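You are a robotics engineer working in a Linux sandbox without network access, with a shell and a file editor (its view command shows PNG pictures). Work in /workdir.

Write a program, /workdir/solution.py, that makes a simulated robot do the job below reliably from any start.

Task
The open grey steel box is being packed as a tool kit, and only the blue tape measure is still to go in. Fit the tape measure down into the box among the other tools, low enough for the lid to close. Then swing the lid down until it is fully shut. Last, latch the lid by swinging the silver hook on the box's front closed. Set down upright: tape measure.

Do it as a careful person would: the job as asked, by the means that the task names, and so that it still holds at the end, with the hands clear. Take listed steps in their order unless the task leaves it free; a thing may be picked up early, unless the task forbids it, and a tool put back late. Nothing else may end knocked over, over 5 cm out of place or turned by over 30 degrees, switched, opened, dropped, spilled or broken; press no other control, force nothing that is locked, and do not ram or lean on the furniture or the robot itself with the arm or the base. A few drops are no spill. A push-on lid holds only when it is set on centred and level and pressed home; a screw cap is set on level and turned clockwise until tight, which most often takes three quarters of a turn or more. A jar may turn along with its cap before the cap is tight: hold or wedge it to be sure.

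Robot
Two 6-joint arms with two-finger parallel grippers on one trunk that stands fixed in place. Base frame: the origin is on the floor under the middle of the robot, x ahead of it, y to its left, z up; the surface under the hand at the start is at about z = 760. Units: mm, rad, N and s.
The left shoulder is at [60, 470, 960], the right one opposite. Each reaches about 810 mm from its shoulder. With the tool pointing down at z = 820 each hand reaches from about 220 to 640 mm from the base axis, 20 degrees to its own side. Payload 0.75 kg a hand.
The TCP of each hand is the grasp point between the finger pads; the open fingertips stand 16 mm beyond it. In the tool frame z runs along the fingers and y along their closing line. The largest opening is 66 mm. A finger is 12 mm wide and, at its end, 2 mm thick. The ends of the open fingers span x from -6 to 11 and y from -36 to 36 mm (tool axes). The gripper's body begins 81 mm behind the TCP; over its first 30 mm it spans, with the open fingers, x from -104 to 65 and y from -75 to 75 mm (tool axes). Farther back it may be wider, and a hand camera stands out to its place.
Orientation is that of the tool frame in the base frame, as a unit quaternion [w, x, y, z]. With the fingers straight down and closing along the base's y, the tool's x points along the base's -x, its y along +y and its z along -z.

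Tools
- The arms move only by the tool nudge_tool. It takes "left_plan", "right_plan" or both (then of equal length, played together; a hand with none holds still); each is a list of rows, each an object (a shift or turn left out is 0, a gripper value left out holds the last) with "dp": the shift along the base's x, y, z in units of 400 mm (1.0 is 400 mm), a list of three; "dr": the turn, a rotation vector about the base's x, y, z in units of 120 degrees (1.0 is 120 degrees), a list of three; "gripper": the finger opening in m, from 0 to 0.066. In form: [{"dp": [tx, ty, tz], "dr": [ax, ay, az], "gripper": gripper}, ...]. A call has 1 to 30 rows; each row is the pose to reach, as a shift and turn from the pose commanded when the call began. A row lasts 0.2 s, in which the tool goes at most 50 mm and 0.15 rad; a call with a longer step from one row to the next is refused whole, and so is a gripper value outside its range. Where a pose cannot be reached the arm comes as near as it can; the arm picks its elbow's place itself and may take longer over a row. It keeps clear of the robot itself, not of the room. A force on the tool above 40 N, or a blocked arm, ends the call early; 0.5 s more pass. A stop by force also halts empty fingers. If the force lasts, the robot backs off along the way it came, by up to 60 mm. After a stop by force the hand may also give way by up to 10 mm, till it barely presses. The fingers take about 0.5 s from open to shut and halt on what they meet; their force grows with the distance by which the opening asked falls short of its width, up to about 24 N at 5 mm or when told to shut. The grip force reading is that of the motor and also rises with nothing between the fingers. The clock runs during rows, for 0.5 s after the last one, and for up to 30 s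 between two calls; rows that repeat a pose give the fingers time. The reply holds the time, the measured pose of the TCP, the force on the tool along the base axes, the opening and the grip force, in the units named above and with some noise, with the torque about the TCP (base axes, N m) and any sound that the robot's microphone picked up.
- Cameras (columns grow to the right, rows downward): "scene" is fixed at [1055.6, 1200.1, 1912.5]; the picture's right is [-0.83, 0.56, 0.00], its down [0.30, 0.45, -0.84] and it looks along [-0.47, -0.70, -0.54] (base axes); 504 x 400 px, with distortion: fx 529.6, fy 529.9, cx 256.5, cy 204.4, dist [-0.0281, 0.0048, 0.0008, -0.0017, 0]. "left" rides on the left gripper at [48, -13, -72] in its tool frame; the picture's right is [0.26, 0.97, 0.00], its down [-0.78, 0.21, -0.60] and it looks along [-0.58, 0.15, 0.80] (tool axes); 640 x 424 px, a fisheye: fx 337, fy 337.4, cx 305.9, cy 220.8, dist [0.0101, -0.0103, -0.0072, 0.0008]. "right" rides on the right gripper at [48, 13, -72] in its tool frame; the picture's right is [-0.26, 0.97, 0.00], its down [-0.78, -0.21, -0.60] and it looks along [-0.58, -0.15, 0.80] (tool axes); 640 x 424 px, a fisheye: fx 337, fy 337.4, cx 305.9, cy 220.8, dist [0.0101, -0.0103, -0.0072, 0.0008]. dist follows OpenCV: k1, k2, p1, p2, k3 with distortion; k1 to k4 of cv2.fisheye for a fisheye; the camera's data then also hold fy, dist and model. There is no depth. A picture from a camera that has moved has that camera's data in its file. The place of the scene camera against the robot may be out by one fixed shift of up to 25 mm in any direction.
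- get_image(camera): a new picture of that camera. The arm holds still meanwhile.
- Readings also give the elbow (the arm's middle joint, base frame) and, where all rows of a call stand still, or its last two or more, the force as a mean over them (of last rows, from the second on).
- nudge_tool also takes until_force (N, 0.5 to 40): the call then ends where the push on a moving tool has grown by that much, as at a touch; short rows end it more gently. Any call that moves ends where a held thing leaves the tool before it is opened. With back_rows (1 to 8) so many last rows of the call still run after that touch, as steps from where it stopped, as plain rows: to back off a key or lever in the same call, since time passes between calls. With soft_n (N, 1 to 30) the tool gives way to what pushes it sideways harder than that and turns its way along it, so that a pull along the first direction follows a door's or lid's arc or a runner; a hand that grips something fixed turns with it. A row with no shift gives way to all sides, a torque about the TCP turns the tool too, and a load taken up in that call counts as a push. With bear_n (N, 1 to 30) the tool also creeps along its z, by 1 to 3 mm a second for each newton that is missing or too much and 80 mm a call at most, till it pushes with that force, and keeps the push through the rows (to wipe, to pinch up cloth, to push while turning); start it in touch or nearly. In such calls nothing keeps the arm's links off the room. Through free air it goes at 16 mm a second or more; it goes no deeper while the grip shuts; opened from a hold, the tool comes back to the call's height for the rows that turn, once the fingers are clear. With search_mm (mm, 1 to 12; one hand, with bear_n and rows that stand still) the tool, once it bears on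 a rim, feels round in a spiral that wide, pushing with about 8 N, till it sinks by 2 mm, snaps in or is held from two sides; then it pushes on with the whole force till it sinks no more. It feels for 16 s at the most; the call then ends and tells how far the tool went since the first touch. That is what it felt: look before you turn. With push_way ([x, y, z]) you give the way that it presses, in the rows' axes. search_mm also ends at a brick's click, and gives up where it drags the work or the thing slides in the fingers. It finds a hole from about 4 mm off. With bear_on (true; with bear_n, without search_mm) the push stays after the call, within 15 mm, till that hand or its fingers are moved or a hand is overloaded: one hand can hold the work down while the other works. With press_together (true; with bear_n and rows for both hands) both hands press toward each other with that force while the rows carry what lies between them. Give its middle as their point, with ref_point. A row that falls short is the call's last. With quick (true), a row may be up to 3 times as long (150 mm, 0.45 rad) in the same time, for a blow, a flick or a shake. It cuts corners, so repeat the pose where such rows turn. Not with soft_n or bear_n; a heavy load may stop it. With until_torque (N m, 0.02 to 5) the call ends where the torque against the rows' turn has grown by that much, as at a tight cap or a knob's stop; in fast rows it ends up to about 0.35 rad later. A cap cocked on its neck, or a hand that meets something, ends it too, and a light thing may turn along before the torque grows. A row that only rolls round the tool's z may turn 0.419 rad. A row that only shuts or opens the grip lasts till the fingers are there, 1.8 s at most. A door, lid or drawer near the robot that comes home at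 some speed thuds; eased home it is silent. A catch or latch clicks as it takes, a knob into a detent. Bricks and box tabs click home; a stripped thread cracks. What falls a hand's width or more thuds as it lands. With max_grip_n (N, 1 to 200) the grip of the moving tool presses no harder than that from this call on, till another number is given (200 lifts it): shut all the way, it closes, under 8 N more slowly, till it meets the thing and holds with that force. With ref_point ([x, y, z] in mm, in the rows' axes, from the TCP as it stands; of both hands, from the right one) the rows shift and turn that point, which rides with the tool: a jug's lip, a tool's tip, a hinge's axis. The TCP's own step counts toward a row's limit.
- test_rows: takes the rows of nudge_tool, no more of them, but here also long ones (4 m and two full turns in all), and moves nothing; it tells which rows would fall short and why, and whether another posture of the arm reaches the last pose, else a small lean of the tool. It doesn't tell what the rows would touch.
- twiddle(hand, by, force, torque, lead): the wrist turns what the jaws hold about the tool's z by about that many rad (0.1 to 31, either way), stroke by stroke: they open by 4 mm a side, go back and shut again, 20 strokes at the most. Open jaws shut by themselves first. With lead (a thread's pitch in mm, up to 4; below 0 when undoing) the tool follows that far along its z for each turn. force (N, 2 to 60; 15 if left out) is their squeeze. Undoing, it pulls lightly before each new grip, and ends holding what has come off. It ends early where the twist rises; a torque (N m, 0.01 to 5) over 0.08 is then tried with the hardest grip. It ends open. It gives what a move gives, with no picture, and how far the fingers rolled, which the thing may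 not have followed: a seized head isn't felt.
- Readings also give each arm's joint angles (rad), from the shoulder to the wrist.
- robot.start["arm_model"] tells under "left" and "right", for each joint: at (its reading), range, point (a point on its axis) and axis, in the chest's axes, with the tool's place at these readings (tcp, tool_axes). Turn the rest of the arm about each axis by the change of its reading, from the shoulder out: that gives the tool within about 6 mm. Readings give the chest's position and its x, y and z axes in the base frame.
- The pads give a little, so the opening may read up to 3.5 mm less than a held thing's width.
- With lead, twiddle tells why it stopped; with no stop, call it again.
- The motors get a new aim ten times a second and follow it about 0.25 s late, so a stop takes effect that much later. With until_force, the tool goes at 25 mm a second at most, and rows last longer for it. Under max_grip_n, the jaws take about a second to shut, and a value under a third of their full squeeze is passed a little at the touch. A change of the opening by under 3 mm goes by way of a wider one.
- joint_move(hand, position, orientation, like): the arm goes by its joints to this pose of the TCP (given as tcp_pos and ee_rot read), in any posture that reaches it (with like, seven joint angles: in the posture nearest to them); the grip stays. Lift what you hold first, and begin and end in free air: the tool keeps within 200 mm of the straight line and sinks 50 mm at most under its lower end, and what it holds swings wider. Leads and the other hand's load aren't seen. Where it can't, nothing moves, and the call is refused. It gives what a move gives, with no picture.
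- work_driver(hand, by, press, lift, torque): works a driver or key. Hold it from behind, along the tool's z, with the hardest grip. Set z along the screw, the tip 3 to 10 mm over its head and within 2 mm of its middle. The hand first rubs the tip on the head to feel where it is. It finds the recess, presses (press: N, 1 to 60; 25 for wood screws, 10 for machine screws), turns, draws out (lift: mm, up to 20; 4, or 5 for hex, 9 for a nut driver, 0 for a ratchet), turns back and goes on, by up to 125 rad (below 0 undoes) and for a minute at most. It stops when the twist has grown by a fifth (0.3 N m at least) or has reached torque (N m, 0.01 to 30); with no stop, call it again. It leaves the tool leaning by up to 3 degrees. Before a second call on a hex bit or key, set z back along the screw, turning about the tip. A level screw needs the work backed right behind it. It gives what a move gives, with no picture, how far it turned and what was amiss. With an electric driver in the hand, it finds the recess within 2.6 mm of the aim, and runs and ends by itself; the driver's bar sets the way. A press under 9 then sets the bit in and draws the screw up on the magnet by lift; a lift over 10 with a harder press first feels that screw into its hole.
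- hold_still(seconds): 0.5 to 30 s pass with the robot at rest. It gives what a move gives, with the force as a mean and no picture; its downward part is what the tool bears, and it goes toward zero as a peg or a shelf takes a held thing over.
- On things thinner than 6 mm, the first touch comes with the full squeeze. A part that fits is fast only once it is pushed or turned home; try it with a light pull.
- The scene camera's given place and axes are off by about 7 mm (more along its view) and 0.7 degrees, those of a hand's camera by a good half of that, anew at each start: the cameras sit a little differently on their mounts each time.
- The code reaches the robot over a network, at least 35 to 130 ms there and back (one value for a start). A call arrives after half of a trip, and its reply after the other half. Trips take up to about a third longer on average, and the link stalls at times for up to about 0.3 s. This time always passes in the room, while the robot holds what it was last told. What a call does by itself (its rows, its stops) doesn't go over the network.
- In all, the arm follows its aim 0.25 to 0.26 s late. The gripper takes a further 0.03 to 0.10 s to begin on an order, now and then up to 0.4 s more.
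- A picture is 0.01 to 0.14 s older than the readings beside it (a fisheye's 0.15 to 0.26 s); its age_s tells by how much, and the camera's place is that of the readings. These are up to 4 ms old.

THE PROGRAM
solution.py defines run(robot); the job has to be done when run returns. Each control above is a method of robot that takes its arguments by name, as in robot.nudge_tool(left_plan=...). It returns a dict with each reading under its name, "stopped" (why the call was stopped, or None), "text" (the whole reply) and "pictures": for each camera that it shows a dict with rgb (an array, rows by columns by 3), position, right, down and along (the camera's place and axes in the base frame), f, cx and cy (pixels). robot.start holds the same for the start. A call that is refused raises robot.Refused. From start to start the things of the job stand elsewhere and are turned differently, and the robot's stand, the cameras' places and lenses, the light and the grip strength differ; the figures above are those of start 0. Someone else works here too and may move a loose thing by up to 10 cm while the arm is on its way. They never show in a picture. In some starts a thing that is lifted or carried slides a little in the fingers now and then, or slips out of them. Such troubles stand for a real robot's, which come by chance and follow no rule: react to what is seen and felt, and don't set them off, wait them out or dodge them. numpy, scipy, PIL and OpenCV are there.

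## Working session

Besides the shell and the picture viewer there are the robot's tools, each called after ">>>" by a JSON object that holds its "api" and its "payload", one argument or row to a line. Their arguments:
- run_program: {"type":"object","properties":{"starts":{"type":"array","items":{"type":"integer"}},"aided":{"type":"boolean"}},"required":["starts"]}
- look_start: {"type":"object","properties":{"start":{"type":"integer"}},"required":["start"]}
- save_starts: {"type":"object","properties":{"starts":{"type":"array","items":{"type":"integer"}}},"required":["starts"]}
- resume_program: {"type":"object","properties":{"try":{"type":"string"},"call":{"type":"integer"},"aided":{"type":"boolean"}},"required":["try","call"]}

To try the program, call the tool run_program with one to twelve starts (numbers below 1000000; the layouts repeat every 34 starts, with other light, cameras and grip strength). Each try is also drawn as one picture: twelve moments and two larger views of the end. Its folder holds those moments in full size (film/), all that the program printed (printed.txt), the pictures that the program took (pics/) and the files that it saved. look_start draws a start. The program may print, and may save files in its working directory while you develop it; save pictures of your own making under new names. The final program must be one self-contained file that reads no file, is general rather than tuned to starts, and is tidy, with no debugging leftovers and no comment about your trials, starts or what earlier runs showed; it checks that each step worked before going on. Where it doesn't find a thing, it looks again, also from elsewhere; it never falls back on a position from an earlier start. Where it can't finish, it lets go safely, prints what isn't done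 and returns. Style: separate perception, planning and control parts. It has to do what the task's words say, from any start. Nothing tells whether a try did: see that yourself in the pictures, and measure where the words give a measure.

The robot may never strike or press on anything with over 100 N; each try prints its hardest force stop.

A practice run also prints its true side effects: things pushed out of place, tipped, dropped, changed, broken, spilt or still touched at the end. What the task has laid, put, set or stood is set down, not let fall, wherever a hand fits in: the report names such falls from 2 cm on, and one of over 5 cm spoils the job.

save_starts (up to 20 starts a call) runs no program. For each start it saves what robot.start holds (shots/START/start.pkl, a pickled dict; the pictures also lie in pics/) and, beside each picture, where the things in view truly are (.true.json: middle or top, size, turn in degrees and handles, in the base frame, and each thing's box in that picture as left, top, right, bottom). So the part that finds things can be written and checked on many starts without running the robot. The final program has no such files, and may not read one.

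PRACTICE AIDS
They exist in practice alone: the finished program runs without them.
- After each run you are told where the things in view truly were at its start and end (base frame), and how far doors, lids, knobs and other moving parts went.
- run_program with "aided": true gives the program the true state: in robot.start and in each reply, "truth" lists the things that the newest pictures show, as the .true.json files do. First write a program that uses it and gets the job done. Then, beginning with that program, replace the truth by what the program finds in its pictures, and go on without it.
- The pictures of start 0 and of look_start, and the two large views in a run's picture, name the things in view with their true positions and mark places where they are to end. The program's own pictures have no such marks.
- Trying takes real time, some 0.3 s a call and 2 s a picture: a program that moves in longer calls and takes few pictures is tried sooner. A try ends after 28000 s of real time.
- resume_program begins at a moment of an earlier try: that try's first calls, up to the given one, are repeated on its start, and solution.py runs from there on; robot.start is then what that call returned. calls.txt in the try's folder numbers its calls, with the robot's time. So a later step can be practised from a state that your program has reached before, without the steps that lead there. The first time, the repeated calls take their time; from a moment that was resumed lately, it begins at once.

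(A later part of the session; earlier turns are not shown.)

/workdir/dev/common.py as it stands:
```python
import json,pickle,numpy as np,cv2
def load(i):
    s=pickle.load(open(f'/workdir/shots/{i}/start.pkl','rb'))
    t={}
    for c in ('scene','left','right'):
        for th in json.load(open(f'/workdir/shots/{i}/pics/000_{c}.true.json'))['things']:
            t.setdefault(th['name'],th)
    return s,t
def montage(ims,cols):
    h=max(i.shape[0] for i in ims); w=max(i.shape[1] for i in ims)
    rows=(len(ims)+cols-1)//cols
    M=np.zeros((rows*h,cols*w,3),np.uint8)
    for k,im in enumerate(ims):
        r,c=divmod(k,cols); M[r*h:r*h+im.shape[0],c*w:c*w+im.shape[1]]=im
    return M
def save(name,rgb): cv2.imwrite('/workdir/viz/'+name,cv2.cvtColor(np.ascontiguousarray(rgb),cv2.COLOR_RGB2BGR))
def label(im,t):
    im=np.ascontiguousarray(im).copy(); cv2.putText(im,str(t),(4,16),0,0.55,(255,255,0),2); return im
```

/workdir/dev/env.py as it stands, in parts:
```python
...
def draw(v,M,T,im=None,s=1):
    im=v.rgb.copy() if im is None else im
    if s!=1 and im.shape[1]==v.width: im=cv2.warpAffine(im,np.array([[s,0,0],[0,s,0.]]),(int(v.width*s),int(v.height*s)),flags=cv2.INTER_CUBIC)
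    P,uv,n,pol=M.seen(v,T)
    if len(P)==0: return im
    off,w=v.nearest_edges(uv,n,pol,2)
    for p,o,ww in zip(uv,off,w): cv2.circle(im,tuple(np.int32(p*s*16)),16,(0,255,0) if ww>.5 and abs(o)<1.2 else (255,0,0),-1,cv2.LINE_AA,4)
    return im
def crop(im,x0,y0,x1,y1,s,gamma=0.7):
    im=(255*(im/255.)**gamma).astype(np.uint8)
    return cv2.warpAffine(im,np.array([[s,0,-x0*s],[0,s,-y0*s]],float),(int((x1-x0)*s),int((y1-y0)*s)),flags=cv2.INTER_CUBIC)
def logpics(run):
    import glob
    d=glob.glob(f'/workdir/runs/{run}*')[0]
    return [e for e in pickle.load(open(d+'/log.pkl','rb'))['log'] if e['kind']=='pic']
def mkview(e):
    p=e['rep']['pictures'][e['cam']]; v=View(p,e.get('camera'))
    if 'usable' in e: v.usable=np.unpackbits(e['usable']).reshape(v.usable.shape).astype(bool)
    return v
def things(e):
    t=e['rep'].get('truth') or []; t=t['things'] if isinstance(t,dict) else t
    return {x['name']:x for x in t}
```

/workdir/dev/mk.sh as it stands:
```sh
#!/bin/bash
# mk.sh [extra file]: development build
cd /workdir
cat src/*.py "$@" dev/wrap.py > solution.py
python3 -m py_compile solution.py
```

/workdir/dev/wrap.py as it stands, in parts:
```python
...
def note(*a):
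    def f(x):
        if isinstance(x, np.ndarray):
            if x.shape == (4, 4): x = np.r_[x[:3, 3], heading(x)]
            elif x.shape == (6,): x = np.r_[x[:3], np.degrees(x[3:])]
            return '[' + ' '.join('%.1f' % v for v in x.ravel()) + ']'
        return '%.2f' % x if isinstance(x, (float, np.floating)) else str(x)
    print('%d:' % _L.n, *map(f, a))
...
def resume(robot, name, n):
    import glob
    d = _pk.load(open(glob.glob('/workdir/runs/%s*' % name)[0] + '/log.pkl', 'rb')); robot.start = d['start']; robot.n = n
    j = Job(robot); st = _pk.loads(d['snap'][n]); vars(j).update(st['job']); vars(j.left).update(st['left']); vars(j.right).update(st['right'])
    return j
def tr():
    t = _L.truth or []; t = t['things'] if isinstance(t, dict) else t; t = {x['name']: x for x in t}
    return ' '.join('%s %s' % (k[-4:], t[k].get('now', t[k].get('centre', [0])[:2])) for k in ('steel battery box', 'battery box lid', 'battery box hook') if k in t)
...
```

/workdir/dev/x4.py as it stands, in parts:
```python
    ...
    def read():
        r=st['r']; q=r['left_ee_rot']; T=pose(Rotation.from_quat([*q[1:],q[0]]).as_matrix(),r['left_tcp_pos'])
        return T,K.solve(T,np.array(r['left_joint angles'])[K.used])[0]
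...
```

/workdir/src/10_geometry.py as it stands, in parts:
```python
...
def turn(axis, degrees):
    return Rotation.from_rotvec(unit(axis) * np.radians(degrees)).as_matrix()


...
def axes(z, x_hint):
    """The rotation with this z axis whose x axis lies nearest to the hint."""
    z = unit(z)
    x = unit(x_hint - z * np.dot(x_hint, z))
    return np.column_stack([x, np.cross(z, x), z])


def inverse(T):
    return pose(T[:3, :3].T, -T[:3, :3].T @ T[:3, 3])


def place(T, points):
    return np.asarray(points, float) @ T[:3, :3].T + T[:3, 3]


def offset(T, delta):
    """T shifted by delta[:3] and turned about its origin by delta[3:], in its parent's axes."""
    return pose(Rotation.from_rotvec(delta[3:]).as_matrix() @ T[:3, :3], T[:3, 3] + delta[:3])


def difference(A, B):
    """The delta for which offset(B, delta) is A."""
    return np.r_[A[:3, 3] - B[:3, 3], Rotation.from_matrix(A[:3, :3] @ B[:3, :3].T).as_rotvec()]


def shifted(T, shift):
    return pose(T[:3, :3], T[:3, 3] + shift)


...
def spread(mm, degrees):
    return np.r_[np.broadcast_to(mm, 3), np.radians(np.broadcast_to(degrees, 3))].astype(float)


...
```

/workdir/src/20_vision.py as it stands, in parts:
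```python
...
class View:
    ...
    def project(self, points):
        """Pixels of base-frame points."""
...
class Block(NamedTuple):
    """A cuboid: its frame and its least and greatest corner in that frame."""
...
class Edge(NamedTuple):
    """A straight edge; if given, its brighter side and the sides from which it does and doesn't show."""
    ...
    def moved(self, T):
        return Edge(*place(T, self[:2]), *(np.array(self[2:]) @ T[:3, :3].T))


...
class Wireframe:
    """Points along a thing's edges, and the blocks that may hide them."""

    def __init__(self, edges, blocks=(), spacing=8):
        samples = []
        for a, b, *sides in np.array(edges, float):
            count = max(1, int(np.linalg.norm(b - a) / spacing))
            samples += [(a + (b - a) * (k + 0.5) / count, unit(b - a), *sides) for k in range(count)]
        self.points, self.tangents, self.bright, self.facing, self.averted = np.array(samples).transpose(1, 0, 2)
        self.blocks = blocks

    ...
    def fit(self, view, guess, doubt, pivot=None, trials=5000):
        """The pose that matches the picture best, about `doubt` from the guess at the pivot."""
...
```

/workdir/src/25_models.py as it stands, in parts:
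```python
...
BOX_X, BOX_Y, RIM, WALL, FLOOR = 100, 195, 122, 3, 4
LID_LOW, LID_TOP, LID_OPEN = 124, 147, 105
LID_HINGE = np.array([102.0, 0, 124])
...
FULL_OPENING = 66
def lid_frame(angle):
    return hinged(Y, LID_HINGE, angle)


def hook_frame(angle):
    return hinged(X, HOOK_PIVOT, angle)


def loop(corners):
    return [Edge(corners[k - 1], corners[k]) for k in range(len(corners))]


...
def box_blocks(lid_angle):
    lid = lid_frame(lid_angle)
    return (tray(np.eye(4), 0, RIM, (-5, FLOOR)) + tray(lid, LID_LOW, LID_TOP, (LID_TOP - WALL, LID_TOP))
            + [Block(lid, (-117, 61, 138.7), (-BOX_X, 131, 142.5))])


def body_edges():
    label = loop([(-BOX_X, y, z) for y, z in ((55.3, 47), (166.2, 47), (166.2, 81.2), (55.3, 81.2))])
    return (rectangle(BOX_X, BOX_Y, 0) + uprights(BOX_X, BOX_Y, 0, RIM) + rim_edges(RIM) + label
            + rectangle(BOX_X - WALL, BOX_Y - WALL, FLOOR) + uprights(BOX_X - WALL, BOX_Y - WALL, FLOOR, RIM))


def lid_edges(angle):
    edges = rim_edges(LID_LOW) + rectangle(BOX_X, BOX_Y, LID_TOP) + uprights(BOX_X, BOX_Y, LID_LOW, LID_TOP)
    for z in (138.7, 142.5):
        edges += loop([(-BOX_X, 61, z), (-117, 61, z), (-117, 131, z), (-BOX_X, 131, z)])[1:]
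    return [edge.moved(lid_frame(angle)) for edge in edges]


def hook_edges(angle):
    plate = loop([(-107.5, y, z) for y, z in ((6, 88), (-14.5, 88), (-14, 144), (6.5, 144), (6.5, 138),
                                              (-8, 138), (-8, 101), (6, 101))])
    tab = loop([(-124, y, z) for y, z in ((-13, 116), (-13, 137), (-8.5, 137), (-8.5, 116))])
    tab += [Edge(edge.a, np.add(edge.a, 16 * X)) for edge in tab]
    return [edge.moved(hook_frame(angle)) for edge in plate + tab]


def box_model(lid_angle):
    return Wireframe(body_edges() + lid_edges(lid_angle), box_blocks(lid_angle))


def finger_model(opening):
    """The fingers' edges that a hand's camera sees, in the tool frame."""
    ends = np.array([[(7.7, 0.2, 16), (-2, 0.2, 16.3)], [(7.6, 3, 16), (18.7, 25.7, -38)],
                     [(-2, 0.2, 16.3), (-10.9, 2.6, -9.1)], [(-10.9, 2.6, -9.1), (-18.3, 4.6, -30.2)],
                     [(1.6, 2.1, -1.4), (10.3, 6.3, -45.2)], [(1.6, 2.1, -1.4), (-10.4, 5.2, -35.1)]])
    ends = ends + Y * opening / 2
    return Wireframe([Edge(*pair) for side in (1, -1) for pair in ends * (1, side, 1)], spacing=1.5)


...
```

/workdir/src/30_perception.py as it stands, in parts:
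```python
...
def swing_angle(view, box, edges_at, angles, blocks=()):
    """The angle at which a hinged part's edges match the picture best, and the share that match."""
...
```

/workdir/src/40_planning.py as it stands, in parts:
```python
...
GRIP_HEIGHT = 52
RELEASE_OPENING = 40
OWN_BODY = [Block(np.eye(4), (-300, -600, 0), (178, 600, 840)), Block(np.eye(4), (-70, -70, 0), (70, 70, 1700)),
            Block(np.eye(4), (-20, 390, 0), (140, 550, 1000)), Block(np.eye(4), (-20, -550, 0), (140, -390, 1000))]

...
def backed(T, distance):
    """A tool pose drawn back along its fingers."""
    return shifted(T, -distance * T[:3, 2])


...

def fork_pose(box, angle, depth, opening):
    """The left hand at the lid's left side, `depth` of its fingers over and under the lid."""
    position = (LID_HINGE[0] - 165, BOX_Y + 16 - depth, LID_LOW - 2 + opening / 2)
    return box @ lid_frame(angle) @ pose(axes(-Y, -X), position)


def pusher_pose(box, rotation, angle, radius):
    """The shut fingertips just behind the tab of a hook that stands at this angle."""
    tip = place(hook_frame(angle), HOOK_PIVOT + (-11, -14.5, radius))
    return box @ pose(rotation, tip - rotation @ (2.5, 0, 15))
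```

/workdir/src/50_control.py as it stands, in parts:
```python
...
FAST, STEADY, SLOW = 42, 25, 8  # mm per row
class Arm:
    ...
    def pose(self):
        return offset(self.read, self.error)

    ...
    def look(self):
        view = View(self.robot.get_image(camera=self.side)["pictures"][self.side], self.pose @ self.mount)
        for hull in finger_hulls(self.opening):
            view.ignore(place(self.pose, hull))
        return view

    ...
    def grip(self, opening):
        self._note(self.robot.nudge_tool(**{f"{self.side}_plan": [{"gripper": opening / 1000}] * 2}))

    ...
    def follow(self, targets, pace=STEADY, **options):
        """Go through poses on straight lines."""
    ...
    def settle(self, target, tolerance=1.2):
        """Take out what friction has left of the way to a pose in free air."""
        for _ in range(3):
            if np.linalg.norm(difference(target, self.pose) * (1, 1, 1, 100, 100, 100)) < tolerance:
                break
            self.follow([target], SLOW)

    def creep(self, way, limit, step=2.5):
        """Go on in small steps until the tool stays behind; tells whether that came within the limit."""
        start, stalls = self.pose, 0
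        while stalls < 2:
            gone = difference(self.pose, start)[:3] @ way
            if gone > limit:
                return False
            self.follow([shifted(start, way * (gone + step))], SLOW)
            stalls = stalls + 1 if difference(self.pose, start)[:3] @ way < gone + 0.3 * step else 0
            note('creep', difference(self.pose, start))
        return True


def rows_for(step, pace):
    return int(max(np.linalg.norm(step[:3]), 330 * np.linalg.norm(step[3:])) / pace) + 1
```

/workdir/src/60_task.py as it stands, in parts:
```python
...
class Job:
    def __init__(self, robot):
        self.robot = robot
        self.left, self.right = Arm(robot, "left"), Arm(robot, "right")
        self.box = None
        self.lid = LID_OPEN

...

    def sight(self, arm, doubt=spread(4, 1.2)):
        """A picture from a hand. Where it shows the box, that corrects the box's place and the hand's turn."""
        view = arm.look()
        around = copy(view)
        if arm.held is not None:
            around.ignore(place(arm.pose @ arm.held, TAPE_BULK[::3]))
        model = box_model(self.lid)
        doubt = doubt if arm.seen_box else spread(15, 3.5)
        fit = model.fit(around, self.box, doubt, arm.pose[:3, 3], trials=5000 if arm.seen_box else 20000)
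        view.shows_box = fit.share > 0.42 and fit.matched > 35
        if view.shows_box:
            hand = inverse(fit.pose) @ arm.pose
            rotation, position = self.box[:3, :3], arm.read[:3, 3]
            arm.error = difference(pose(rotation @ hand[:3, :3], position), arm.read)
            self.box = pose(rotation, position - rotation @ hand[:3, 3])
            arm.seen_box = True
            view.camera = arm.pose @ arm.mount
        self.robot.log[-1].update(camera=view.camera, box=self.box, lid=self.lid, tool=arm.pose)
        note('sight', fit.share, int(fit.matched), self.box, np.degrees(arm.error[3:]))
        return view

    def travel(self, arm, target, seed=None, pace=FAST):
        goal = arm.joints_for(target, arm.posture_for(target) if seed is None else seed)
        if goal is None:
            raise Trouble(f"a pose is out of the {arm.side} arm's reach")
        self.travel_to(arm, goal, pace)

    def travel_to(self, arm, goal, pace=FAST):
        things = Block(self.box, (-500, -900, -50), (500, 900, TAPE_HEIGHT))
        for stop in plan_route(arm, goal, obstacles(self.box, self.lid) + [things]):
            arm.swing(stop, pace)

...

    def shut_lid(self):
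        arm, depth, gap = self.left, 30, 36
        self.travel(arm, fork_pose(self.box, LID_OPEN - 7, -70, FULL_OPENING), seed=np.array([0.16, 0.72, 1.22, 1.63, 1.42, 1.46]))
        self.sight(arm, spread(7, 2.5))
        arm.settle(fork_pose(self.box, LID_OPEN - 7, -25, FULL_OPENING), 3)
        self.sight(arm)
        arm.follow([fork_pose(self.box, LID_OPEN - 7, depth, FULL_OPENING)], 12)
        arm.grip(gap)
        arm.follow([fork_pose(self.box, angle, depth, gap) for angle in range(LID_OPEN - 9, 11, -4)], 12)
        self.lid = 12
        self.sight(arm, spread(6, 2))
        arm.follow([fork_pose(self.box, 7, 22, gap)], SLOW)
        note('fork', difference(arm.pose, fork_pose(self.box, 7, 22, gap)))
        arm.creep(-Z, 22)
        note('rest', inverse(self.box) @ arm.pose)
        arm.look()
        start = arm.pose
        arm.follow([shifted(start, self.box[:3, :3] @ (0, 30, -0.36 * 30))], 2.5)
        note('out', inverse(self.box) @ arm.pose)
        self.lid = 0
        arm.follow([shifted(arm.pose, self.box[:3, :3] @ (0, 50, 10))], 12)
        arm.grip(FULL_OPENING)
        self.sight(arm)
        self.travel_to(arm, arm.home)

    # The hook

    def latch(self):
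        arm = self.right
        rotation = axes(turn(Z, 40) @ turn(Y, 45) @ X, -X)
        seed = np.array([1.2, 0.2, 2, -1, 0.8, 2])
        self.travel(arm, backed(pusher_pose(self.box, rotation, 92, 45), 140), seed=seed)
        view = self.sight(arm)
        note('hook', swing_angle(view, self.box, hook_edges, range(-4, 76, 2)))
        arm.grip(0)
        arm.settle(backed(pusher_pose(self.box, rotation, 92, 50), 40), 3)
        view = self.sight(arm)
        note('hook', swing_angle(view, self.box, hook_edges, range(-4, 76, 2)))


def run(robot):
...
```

View /workdir/viz/a.png

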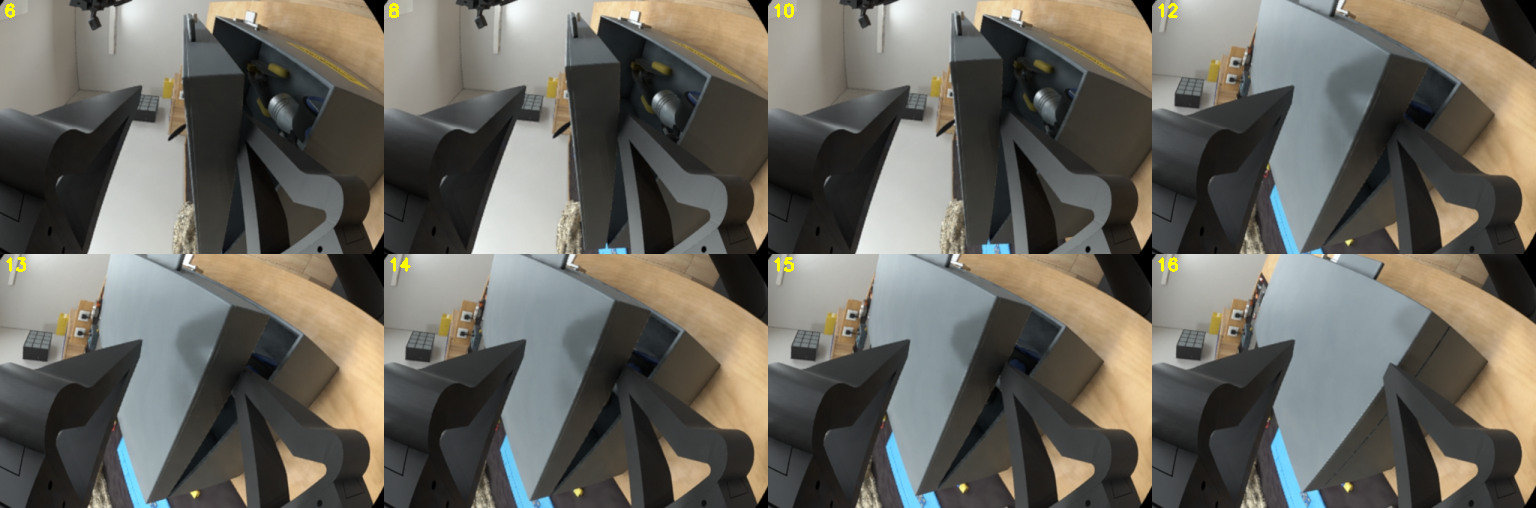

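```bash
cd /workdir; python3 - <<'E'
import re
p='src/40_planning.py'; s=open(p).read()
a=s.index('def fork_pose'); b=s.index('def pusher_pose')
s=s[:a]+'''def fork_pose(box, angle, depth, opening, pitch=0):
    """The left hand astride the lid's left side: its lower finger `depth` under it, sloping down by `pitch`."""
    rotation = turn(X, pitch) @ axes(-Y, -X)
    edge = np.array([LID_HINGE[0] - FORK_RADIUS, BOX_Y, LID_LOW])
    return box @ lid_frame(angle) @ pose(rotation, edge - rotation @ (0, opening / 2, 16 - depth))


'''+s[b:]
s=s.replace("RELEASE_OPENING = 40\n","RELEASE_OPENING = 40\nFORK_RADIUS = 165\n")
open(p,'w').write(s)
E
cat > dev/e3.py <<'E'

def run(robot):
    self = resume(robot, '011', 48); arm = self.left
    arm.follow([fork_pose(self.box, 22, 32, 36)], SLOW); arm.grip(66)
    arm.follow([fork_pose(self.box, 18, 32, 66, 25)], SLOW)
    self.lid = 15; self.sight(arm, spread(7, 2.5)); note(tr())
    arm.follow([fork_pose(self.box, 8, 25, 66, 25)], SLOW); self.lid = 8; self.sight(arm); note(tr())
    arm.settle(fork_pose(self.box, 6, 22, 66, 25)); self.lid = 6; self.sight(arm); note(tr())
    start = arm.pose
    for k in range(1, 12):
        arm.follow([shifted(arm.pose, -1.5 * Z)], SLOW); arm.look()
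        low = place(inverse(self.box) @ arm.pose, (2, 36, 16))
        note(k, low, arm.opening, robot.log[-2]['rep']['left_contact_force'], tr())
        if arm.opening < 65: break
    start = arm.pose
    for k in range(1, 9):
        arm.follow([shifted(start, self.box[:3, 1] * 4 * k)], 2); arm.look()
        note(k, place(inverse(self.box) @ arm.pose, (2, 36, 16)), arm.opening, robot.log[-2]['rep']['left_contact_force'], tr())
E
dev/mk.sh dev/e3.py
```

```text
(no output)
```

>>> {"api": "resume_program", "payload": {
  "try": "runs/011_start0",
  "call": 48,
  "aided": true
}}

```text
start 0: the program ran to its end; ended at 133 s after 48 calls; force stops 0; side effects: none; picture: runs/013_start0/film.png
truly, at the start (base frame, mm): tape measure middle [352.0, 261.0, 793.0], turned 120.0 degrees; safe box top [420.0, 0.0, 764.0], turned -90.0 degrees; battery box lid middle [568.0, 1.0, 980.0], turned to 105.0 degrees (shut 0.0, open 105.0); battery box hook middle [311.0, -26.0, 857.0], turned to 70.0 degrees (shut 0.0, open 70.0); sanding block middle [400.0, 410.0, 775.0], turned -90.0 degrees
truly, at the end (base frame, mm): battery box lid middle [418.0, 2.0, 904.0], turned to -0.0 degrees (shut 0.0, open 105.0); battery box hook middle [311.0, -25.0, 857.0], turned to 70.0 degrees (shut 0.0, open 70.0); sanding block middle [400.0, 410.0, 775.0], turned -90.0 degrees; steel battery box middle [420.0, 0.0, 821.0], turned -90.0 degrees; plug adapter middle [631.0, 147.0, 764.0], turned -75.0 degrees; solder reel middle [605.0, 435.0, 779.0], turned -90.0 degrees; pliers middle [635.0, 17.0, 768.0], turned -8.0 degrees; cross screwdriver middle [770.0, 213.0, 775.0], turned 3.0 degrees; iron's cord middle [758.0, 353.0, 772.0]
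truly, parts that move: battery box lid turns from 0 (shut) to 105 (open) degrees: 105 at the start, -0 to 105 on the way, -0 at the end; battery box hook turns from 0 (shut) to 70 (open) degrees: 70 at the start, 70 to 70 on the way, 70 at the end
52: sight 0.64 115 [432.5 5.6 772.8 -0.1] [2.7 -0.1 -2.6]
52:  box [420.0, 0.0]  lid 16.1 hook 70.0
54: sight 0.62 126 [432.2 6.5 772.5 -0.1] [2.8 -0.4 -2.6]
54:  box [420.0, 0.0]  lid 8.8 hook 70.0
58: sight 0.53 149 [432.5 6.0 770.6 -0.1] [2.7 1.5 -3.7]
58:  box [420.0, 0.0]  lid 6.4 hook 70.0
60: 1 [-67.3 177.2 129.1] 66.00 [1.9, -2.2, 4.4]  box [420.0, 0.0]  lid 5.9 hook 70.0
62: 2 [-67.3 177.2 127.5] 66.00 [3.1, 0.1, 3.9]  box [420.0, 0.0]  lid 5.2 hook 70.0
64: 3 [-67.7 177.5 125.5] 66.00 [2.9, 1.5, 4.2]  box [420.0, 0.0]  lid 4.6 hook 70.0
66: 4 [-67.4 177.8 123.5] 66.00 [3.7, -0.1, 3.5]  box [420.0, 0.0]  lid 4.0 hook 70.0
68: 5 [-67.8 177.5 121.9] 66.00 [0.9, -0.6, 3.0]  box [420.0, 0.0]  lid 3.5 hook 70.0
70: 6 [-67.8 177.8 120.2] 66.00 [2.9, -1.3, 3.5]  box [420.0, 0.0]  lid 3.0 hook 70.0
72: 7 [-67.7 177.9 119.7] 66.00 [2.0, -0.2, 5.2]  box [420.0, 0.0]  lid 2.8 hook 70.0
74: 8 [-67.8 177.8 119.3] 66.00 [-0.1, 2.8, 7.5]  box [420.0, 0.0]  lid 2.8 hook 70.0
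76: 9 [-67.7 177.7 119.2] 65.70 [-4.5, 7.1, 10.6]  box [420.0, 0.0]  lid 2.8 hook 70.0
78: 10 [-67.7 177.7 119.0] 65.30 [-2.5, 6.6, 12.6]  box [420.0, 0.0]  lid 2.8 hook 70.0
80: 11 [-67.5 177.8 118.9] 65.10 [-3.4, 7.3, 14.2]  box [420.0, 0.0]  lid 2.8 hook 70.0
82: 1 [-67.9 178.2 119.4] 66.10 [9.1, -7.7, -5.4]  box [420.0, 0.0]  lid 2.7 hook 70.0
84: 2 [-69.7 183.3 119.1] 65.20 [10.8, -10.0, -7.1]  box [420.0, 0.0]  lid 2.1 hook 70.0
86: 3 [-70.4 190.1 118.7] 65.20 [8.4, -9.8, -5.7]  box [420.0, 0.0]  lid 1.4 hook 70.0
88: 4 [-70.1 191.9 118.6] 64.60 [-3.9, -11.1, 8.6]  box [420.0, 0.0]  lid 1.4 hook 70.0
  [89] time_s: 128.2 heard: thud
90: 5 [-62.8 204.2 117.3] 66.00 [2.7, -2.3, -5.9]  box [420.0, 0.0]  lid -0.0 hook 70.0
92: 6 [-64.7 202.6 118.7] 66.00 [7.6, -3.0, -5.8]  box [420.0, 0.0]  lid -0.0 hook 70.0
94: 7 [-68.1 205.3 116.8] 66.00 [10.2, -4.2, -7.4]  box [420.0, 0.0]  lid -0.0 hook 70.0
96: 8 [-69.0 210.7 118.8] 66.00 [13.1, -3.1, -9.6]  box [420.0, 0.0]  lid -0.0 hook 70.0
```

```bash
cd /workdir/dev; cat > t15.py <<'E'
from env import *
P=logpics('013'); ims=[]
box=P[2]['box']
for k in (0,1,2,3,8,12,15,18):
    e=P[k]; v=mkview(e); th=things(e); lid=th['battery box lid']['now']; b=e.get('box',box); tool=e['tool']
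    t=time.time(); full=box_model(lid).fit(v,b,spread(5,2),tool[:3,3]); t=time.time()-t
    out=[]
    tip=place(tool,(2,36,16))
    for m in (Wireframe(body_edges(),box_blocks(lid+2)),box_model(lid+2),box_model(lid-3)):
        f=m.fit(v,offset(b,np.r_[5,-5,6,0,0,0]),spread(7,2.5),tool[:3,3])
        out.append((round(f.share,2),int(f.matched),(place(inverse(f.pose),tip)-place(inverse(full.pose),tip)).round(1)))
    print(k,lid,round(t,1),round(full.share,2),place(inverse(full.pose),tip).round(1),*out,swing_angle(v,full.pose,lid_edges,np.arange(-2,25,.5)))
    ims.append(draw(v,box_model(lid),full.pose))
save('a.png',montage([ims[i] for i in (0,1,2,3,5,7)],3))
E
python3 t15.py
```

```text
0 16.1 1.5 0.65 [-56.2 175.8 156.7] (0.38, 53, array([-6.3,  0.2, -2.6])) (0.54, 98, array([ 1.2, -0.6,  4.8])) (0.55, 100, array([-1.6,  0.7, -7.1])) (np.float64(16.0), np.float64(0.43093876884728344))
1 8.8 1.1 0.64 [-60.7 175.3 137.4] (0.57, 109, array([-0.5, -0.9, -3.3])) (0.54, 109, array([ 0.8, -0.2,  4.8])) (0.58, 162, array([-0.9,  0.9, -7.3])) (np.float64(9.0), np.float64(0.4198665707019654))
2 6.4 1.1 0.59 [-67.1 178.8 134.1] (0.52, 96, array([ 0.4, -1.5, -1.9])) (0.55, 170, array([ 0.5, -1.6,  3.8])) (0.4, 114, array([-0.7, -1. , -9.8])) (np.float64(6.5), np.float64(0.46437747408817764))
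3 5.9 1.1 0.58 [-65.8 176.3 130. ] (0.53, 95, array([0.4, 0.3, 0.5])) (0.57, 177, array([0.4, 0.8, 6.5])) (0.43, 121, array([-0.9,  1.3, -6. ])) (np.float64(6.0), np.float64(0.4448977238811468))
8 3.0 1.2 0.53 [-67.  179.9 124.6] (0.46, 78, array([ 0.2, -0.5, -7. ])) (0.61, 169, array([ 0. , -1.8,  3.7])) (0.48, 134, array([ 0.1,  1.6, -4.5])) (np.float64(3.0), np.float64(0.41902352042619284))
12 2.8 1.0 0.54 [-66.9 179.8 123.5] (0.41, 81, array([  0.2,   6.3, -20.6])) (0.6, 168, array([-0.1, -1.7,  3.9])) (0.5, 140, array([ 0. ,  1.6, -4.5])) (np.float64(3.0), np.float64(0.41079196768962695))
15 2.1 1.2 0.52 [-68.6 185.3 123.3] (0.49, 86, array([-0. ,  0.9, -4.9])) (0.56, 168, array([-0.3, -1.4,  4.6])) (0.51, 147, array([ 0.4,  1.5, -3.8])) (np.float64(2.0), np.float64(0.44522328510890546))
18 -0.0 1.0 0.71 [-61.7 205.3 120.2] (0.64, 129, array([  0. ,   2.3, -22.2])) (0.61, 162, array([-0.5, -0.5,  5.7])) (0.52, 111, array([-0.4,  1.1, -2.3])) (np.float64(0.0), np.float64(0.5001479555276981))
```

View /workdir/viz/a.png

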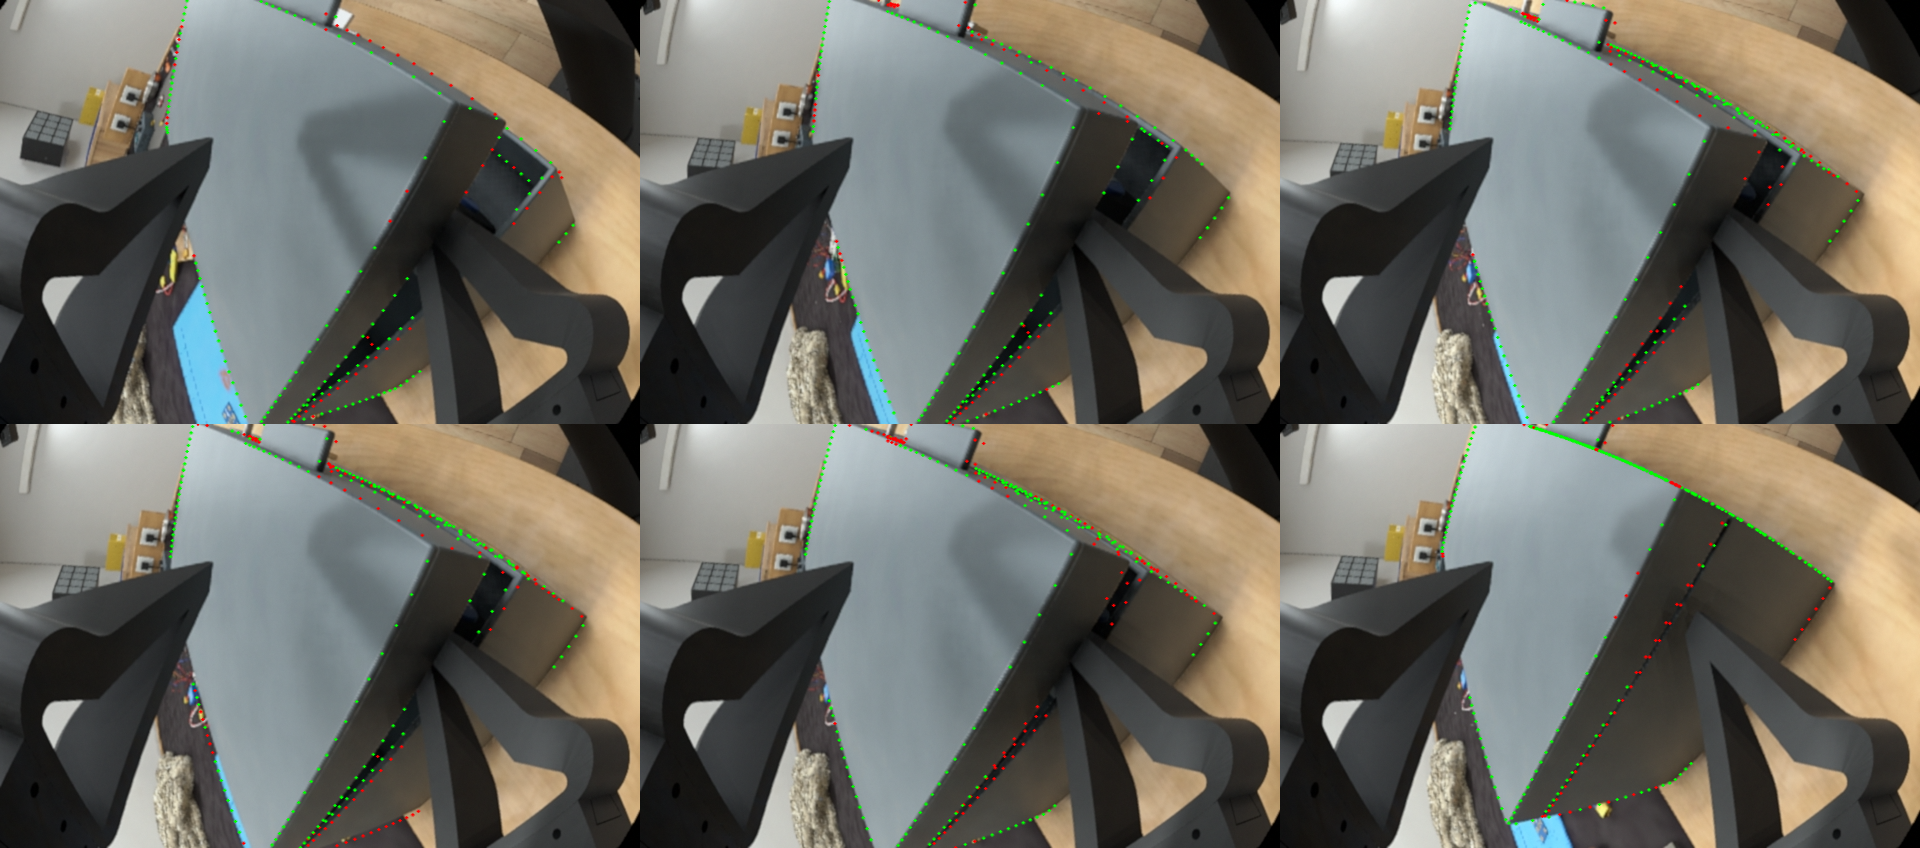

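```bash
cd /workdir; python3 - <<'E'
p='src/50_control.py'; s=open(p).read()
a=s.index('    def creep'); b=s.index('def rows_for')
s=s[:a]+'''    def creep(self, way, limit, step=2.5):
        """Go on in small steps until the tool stays behind, and ease off; tells whether that came within the limit."""
        start, stalls, sag = self.pose, 0, self.sag
        while stalls < 2:
            gone = difference(self.pose, start)[:3] @ way
            if gone > limit:
                return False
            self.follow([shifted(start, way * (gone + step))], SLOW)
            progress = difference(self.pose, start)[:3] @ way - gone
            stalls = stalls + 1 if progress < 0.3 * step else 0
            sag = self.sag if progress > 0.7 * step else sag
            note('creep', difference(self.pose, start))
        self.sag = sag
        self.follow([shifted(self.pose, -0.6 * way)], SLOW)
        return True


'''+s[b:]
open(p,'w').write(s)
p='src/60_task.py'; s=open(p).read()
a=s.index('    def shut_lid'); b=s.index('def run(robot)')
s=s[:a]+'''    def shut_lid(self):
        arm, astride = self.left, LID_OPEN - 7.5
        self.travel(arm, fork_pose(self.box, astride, -70, FULL_OPENING), seed=FORK_POSTURE)
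        self.sight(arm, spread(7, 2.5))
        arm.settle(fork_pose(self.box, astride, -25, FULL_OPENING), 3)
        self.sight(arm)
        arm.follow([fork_pose(self.box, astride, 30, FULL_OPENING)], 12)
        arm.grip(FORK_OPENING)
        arm.follow([fork_pose(self.box, angle, 30, FORK_OPENING) for angle in range(100, 50, -4)], 12)
        arm.grip(FULL_OPENING)
        arm.follow([fork_pose(self.box, angle, 32, FULL_OPENING, min(WEDGE, 46 - angle)) for angle in range(46, 13, -4)], 12)
        self.lid = 13
        self.sight(arm, spread(7, 2.5))
        note(tr())
        arm.follow([fork_pose(self.box, 7, 24, FULL_OPENING, WEDGE)], SLOW)
        arm.creep(-Z, 25)
        note('rest', place(inverse(self.box) @ arm.pose, (2, 36, 16)), arm.opening)
        start = arm.pose
        arm.follow([shifted(start, 32 * self.box[:3, 1])], 1.5)
        note('out', place(inverse(self.box) @ arm.pose, (2, 36, 16)), arm.opening)
        self.lid = 0
        arm.follow([shifted(arm.pose, self.box[:3, :3] @ (0, 50, 30))], 12)
        self.sight(arm)
        note(tr())
        self.travel_to(arm, arm.home)

    # The hook

    def latch(self):
        arm = self.right
        rotation = axes(turn(Z, 40) @ turn(Y, 45) @ X, -X)
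        seed = np.array([1.2, 0.2, 2, -1, 0.8, 2])
        self.travel(arm, backed(pusher_pose(self.box, rotation, 92, 45), 140), seed=seed)
        view = self.sight(arm)
        note('hook', swing_angle(view, self.box, hook_edges, range(-4, 76, 2)))
        arm.grip(0)
        arm.settle(backed(pusher_pose(self.box, rotation, 92, 50), 40), 3)
        view = self.sight(arm)
        note('hook', swing_angle(view, self.box, hook_edges, range(-4, 76, 2)))


'''+s[b:]
open(p,'w').write(s)
p='src/40_planning.py'; s=open(p).read()
s=s.replace("FORK_RADIUS = 165\n","FORK_RADIUS, FORK_OPENING, WEDGE = 165, 36, 25\nFORK_POSTURE = np.array([0.16, 0.72, 1.22, 1.63, 1.42, 1.46])\n")
open(p,'w').write(s)
E
cat > dev/e4.py <<'E'

def run(robot):
    self = resume(robot, '011', 37); self.shut_lid(); self.latch()
E
dev/mk.sh dev/e4.py
```

```text
(no output)
```

>>> {"api": "resume_program", "payload": {
  "try": "runs/011_start0",
  "call": 37,
  "aided": true
}}

```text
start 0: the program ran to its end; ended at 127 s after 29 calls; force stops 0; side effects: none; picture: runs/014_start0/film.png
truly, at the start (base frame, mm): tape measure middle [352.0, 261.0, 793.0], turned 120.0 degrees; safe box top [420.0, 0.0, 764.0], turned -90.0 degrees; battery box lid middle [568.0, 1.0, 980.0], turned to 105.0 degrees (shut 0.0, open 105.0); battery box hook middle [311.0, -26.0, 857.0], turned to 70.0 degrees (shut 0.0, open 70.0); sanding block middle [400.0, 410.0, 775.0], turned -90.0 degrees
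truly, at the end (base frame, mm): battery box lid middle [418.0, 1.0, 904.0], turned to -0.0 degrees (shut 0.0, open 105.0); battery box hook middle [311.0, -26.0, 857.0], turned to 70.0 degrees (shut 0.0, open 70.0); steel battery box middle [420.0, 0.0, 821.0], turned -90.0 degrees; pliers middle [635.0, 17.0, 768.0], turned -8.0 degrees; sanding block middle [400.0, 410.0, 775.0], turned -90.0 degrees; plug adapter middle [631.0, 147.0, 764.0], turned -75.0 degrees
truly, parts that move: battery box lid turns from 0 (shut) to 105 (open) degrees: 105 at the start, -0 to 105 on the way, -0 at the end; battery box hook turns from 0 (shut) to 70 (open) degrees: 70 at the start, 70 to 70 on the way, 70 at the end
41: sight 0.71 214 [428.9 11.9 765.3 -0.1] [3.1 0.8 -2.6]
43: sight 0.69 217 [428.0 10.2 767.0 -0.1] [3.3 1.5 -2.8]
49: sight 0.54 98 [429.4 6.9 764.2 -0.1] [2.7 2.8 -2.7]
49:  box [420.0, 0.0]  lid 10.3 hook 70.0
51: creep [-0.4 0.4 -3.9 0.2 -0.2 -0.1]
52: creep [-0.4 0.3 -5.0 -0.3 -0.2 -0.3]
53: creep [0.5 0.4 -5.9 -0.2 0.1 0.5]
54: creep [0.0 -0.2 -5.9 -0.0 -0.1 -0.4]
55: creep [0.4 0.5 -6.1 -0.2 0.1 0.4]
56: rest [-65.1 172.9 125.8] 65.90
57: out [-65.5 203.3 128.7] 65.90
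59: sight 0.56 197 [429.3 4.6 766.9 -0.1] [3.2 2.1 -3.5]
59:  box [420.0, 0.0]  lid -0.0 hook 70.0
62: sight 0.61 171 [417.7 -2.1 757.8 -0.1] [-1.0 -2.1 1.5]
62: hook (70, np.float64(0.615628990541886))
66: sight 0.63 126 [422.4 -2.3 761.0 -0.1] [-0.9 -1.6 2.2]
66: hook (72, np.float64(0.46978280553666185))
```

```bash
cd /workdir/dev; cat > t16.py <<'E'
from env import *
P=logpics('014'); ims=[]
for e in P[-2:]:
    v=mkview(e); im=draw(v,box_model(0),e['box']); ims.append(im)
for e in P[-2:]:
    v=mkview(e); c=v.project(place(e['box'],(-110,-15,105)))
    s=3; x0,y0=c[0]-107,c[1]-71
    im=crop(v.rgb,x0,y0,x0+640/s+.1,y0+424/s+.1,s,1)
    for ed in hook_edges(70):
        a,b=(v.project(place(e['box'],np.array(ed[:2])))-(x0,y0))*s
        cv2.line(im,tuple(np.int32(a)),tuple(np.int32(b)),(255,0,0),1,cv2.LINE_AA)
    ims.append(im[:424,:640])
save('a.png',montage(ims,2))
E
python3 t16.py
```

```text
(no output)
```

View /workdir/viz/a.png

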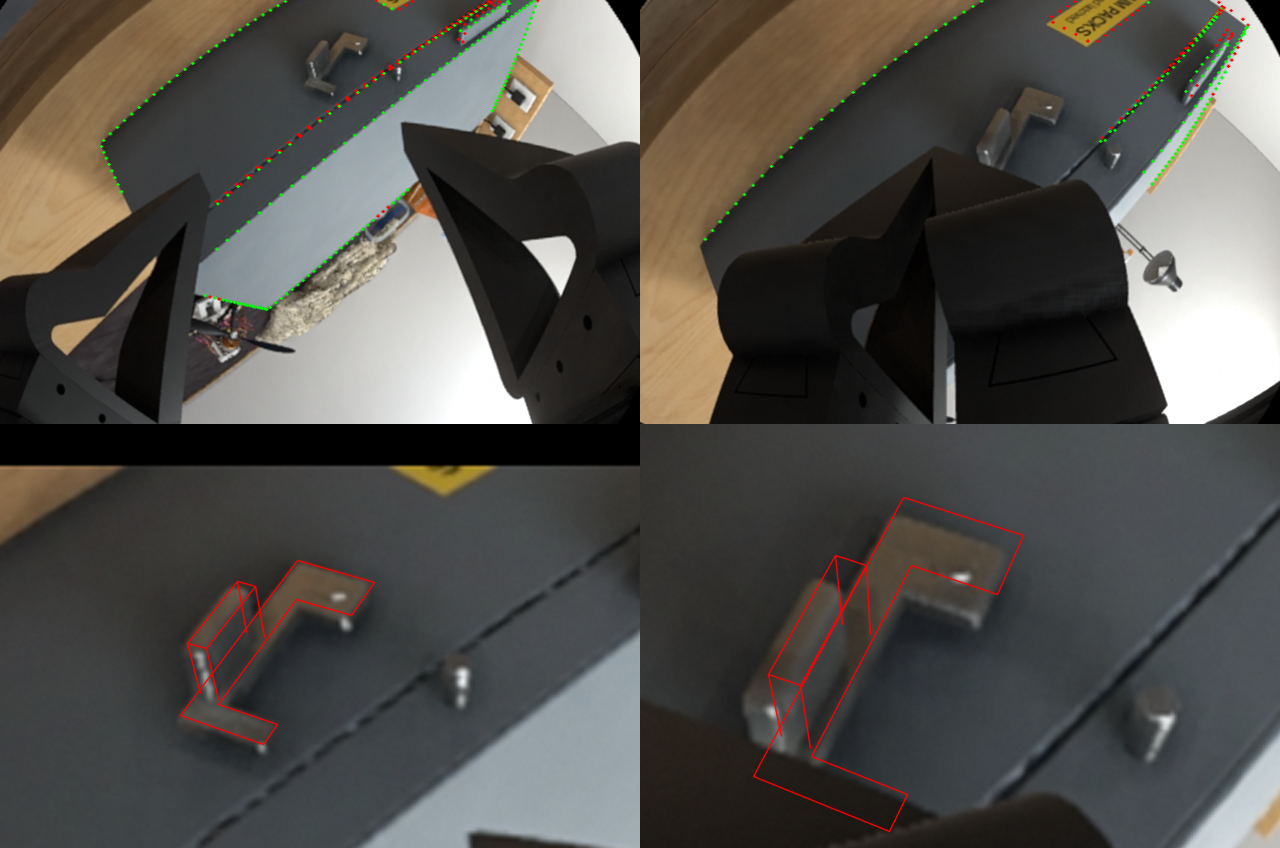

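```bash
cd /workdir; python3 - <<'E'
p='src/20_vision.py'; s=open(p).read()
s=s.replace('''    def __init__(self, edges, blocks=(), spacing=8):
        samples = []
        for a, b, *sides in np.array(edges, float):
            count = max(1, int(np.linalg.norm(b - a) / spacing))
''','''    def __init__(self, edges, blocks=(), spacing=8, details=()):
        samples = []
        for k, (a, b, *sides) in enumerate(np.array([*edges, *details], float)):
            count = max(1, int(np.linalg.norm(b - a) / (spacing if k < len(edges) else 2)))
''')
open(p,'w').write(s)
p='src/25_models.py'; s=open(p).read()
a=s.index('def hook_edges'); b=s.index('def finger_model')
s=s[:a]+'''def hook_tab(angle):
    return Block(hook_frame(angle), (-124, -13, 116), (-107.5, -8.5, 137))


def hook_edges(angle):
    plate = loop([(-107.5, y, z) for y, z in ((6, 88), (-14.5, 88), (-14, 144), (6.5, 144), (6.5, 138),
                                              (-8, 138), (-8, 101), (6, 101))])
    tab = loop([(-124, y, z) for y, z in ((-13, 116), (-13, 137), (-8.5, 137), (-8.5, 116))])
    tab += [Edge(edge.a, np.add(edge.a, 16 * X)) for edge in tab]
    return [edge.moved(hook_frame(angle)) for edge in plate + tab]


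def box_model(lid_angle, hook_angle=None):
    edges, blocks = body_edges() + lid_edges(lid_angle), box_blocks(lid_angle)
    if hook_angle is None:
        return Wireframe(edges, blocks)
    return Wireframe(edges, blocks + [hook_tab(hook_angle)], details=hook_edges(hook_angle))


'''+s[b:]
open(p,'w').write(s)
p='src/60_task.py'; s=open(p).read()
s=s.replace("def sight(self, arm, doubt=spread(4, 1.2)):","def sight(self, arm, doubt=spread(4, 1.2), hook=None):").replace("model = box_model(self.lid)","model = box_model(self.lid, hook)")
open(p,'w').write(s)
E
cat > dev/e5.py <<'E'

def run(robot):
    self = resume(robot, '014', 62); arm = self.right
    rotation = axes(turn(Z, 40) @ turn(Y, 45) @ X, -X)
    self.sight(arm, hook=70)
    arm.settle(backed(pusher_pose(self.box, rotation, 92, 50), 45), 3)
    self.sight(arm, hook=70)
    arm.grip(0)
    self.sight(arm, hook=70)
    arm.follow([pusher_pose(self.box, rotation, 92, 48)], SLOW); arm.look(); note(tr())
    for a in (90, 80, 65, 50, 35, 20, 10, 0, -6, -12):
        T = pusher_pose(self.box, rotation, a, 34); arm.follow([T], 4); arm.look(); note(a, difference(arm.pose, T)[:3], robot.log[-2]['rep']['right_contact_force'], tr())
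    arm.follow([pusher_pose(self.box, rotation, 15, 34)], 4)
    for d in (45, 120):
        arm.follow([backed(pusher_pose(self.box, rotation, 15, 34), d)], 12); arm.grip(66)
        v = self.sight(arm, hook=0); note(tr(), swing_angle(v, self.box, hook_edges, range(-4, 76, 2)))
E
dev/mk.sh dev/e5.py; tail -12 runs/014_start0/calls.txt | cut -c1-150
```

```text
55 102.2 s nudge_tool
56 103.1 s nudge_tool
57 108.3 s nudge_tool
58 110.1 s nudge_tool
59 110.1 s get_image
60 115.0 s nudge_tool
61 119.3 s nudge_tool
62 119.3 s get_image
63 122.5 s nudge_tool
64 125.7 s nudge_tool
65 126.8 s nudge_tool
66 126.9 s get_image
```

>>> {"api": "resume_program", "payload": {
  "try": "runs/014_start0",
  "call": 62,
  "aided": true
}}

```text
start 0: the program ran to its end; ended at 154 s after 35 calls; force stops 0; side effects: none; picture: runs/015_start0/film.png
truly, at the start (base frame, mm): tape measure middle [352.0, 261.0, 793.0], turned 120.0 degrees; safe box top [420.0, 0.0, 764.0], turned -90.0 degrees; battery box lid middle [568.0, 1.0, 980.0], turned to 105.0 degrees (shut 0.0, open 105.0); battery box hook middle [311.0, -26.0, 857.0], turned to 70.0 degrees (shut 0.0, open 70.0); sanding block middle [400.0, 410.0, 775.0], turned -90.0 degrees
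truly, at the end (base frame, mm): tape measure middle [384.0, 124.0, 797.0], turned 89.0 degrees; battery box lid middle [420.0, 6.0, 904.0], turned to -0.0 degrees (shut 0.0, open 105.0); battery box hook middle [313.0, -2.0, 880.0], turned to 0.0 degrees (shut 0.0, open 70.0); steel battery box middle [422.0, 4.0, 821.0], turned -91.0 degrees; spring clamp middle [442.0, -103.0, 776.0], turned -91.0 degrees; torch middle [423.0, 94.0, 786.0], turned -91.0 degrees; stubby screwdriver middle [465.0, 59.0, 780.0], turned -91.0 degrees; sanding block middle [400.0, 410.0, 775.0], turned -90.0 degrees
truly, parts that move: battery box lid turns from 0 (shut) to 105 (open) degrees: 105 at the start, -0 to 105 on the way, -0 at the end; battery box hook turns from 0 (shut) to 70 (open) degrees: 70 at the start, -0 to 70 on the way, 0 at the end
63: sight 0.59 250 [422.2 -4.8 759.5 -0.1] [-0.8 -1.7 2.3]
66: sight 0.55 212 [423.5 -6.1 761.5 -0.1] [-1.2 -1.3 2.4]
68: sight 0.57 162 [422.4 -6.5 760.5 -0.1] [-1.0 -1.7 2.3]
70:  box [420.0, 0.0]  lid -0.0 hook 70.0
72: 90 [1.5 -3.9 -2.5] [-6.9, -23.3, 5.7]  box [422.0, 4.0]  lid -0.0 hook 69.9
74: 80 [1.2 0.8 3.4] [5.6, 4.2, -8.0]  box [422.0, 4.0]  lid -0.0 hook 54.1
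76: 65 [-1.8 2.4 -0.4] [2.0, 7.0, -9.1]  box [422.0, 4.0]  lid -0.0 hook 51.5
78: 50 [0.4 1.6 3.1] [1.5, -0.5, -8.5]  box [422.0, 4.0]  lid -0.0 hook 43.4
80: 35 [-0.5 0.7 -0.7] [2.0, -2.1, -10.0]  box [422.0, 4.0]  lid -0.0 hook 37.4
82: 20 [-0.4 0.4 0.9] [0.2, -2.1, -8.7]  box [422.0, 4.0]  lid -0.0 hook 25.2
84: 10 [0.4 -1.3 -2.6] [-5.1, -15.1, 3.9]  box [422.0, 4.0]  lid -0.0 hook 19.9
86: 0 [1.5 0.2 -2.2] [-4.3, -15.3, 0.5]  box [422.0, 4.0]  lid -0.0 hook 7.9
88: -6 [-0.6 0.6 4.2] [0.3, -6.3, -8.0]  box [422.0, 4.0]  lid -0.0 hook -0.0
90: -12 [-0.7 -2.6 -4.8] [-4.5, -19.3, 2.2]  box [422.0, 4.0]  lid -0.0 hook -0.0
94: sight 0.54 188 [423.4 0.0 760.7 -0.1] [-1.0 -2.1 2.6]
94:  box [422.0, 4.0]  lid -0.0 hook 0.0 (0, np.float64(0.4628208357650455))
97: sight 0.63 210 [422.7 0.9 759.5 -0.1] [-1.0 -2.2 2.4]
97:  box [422.0, 4.0]  lid -0.0 hook 0.0 (0, np.float64(0.5616390444350113))
```

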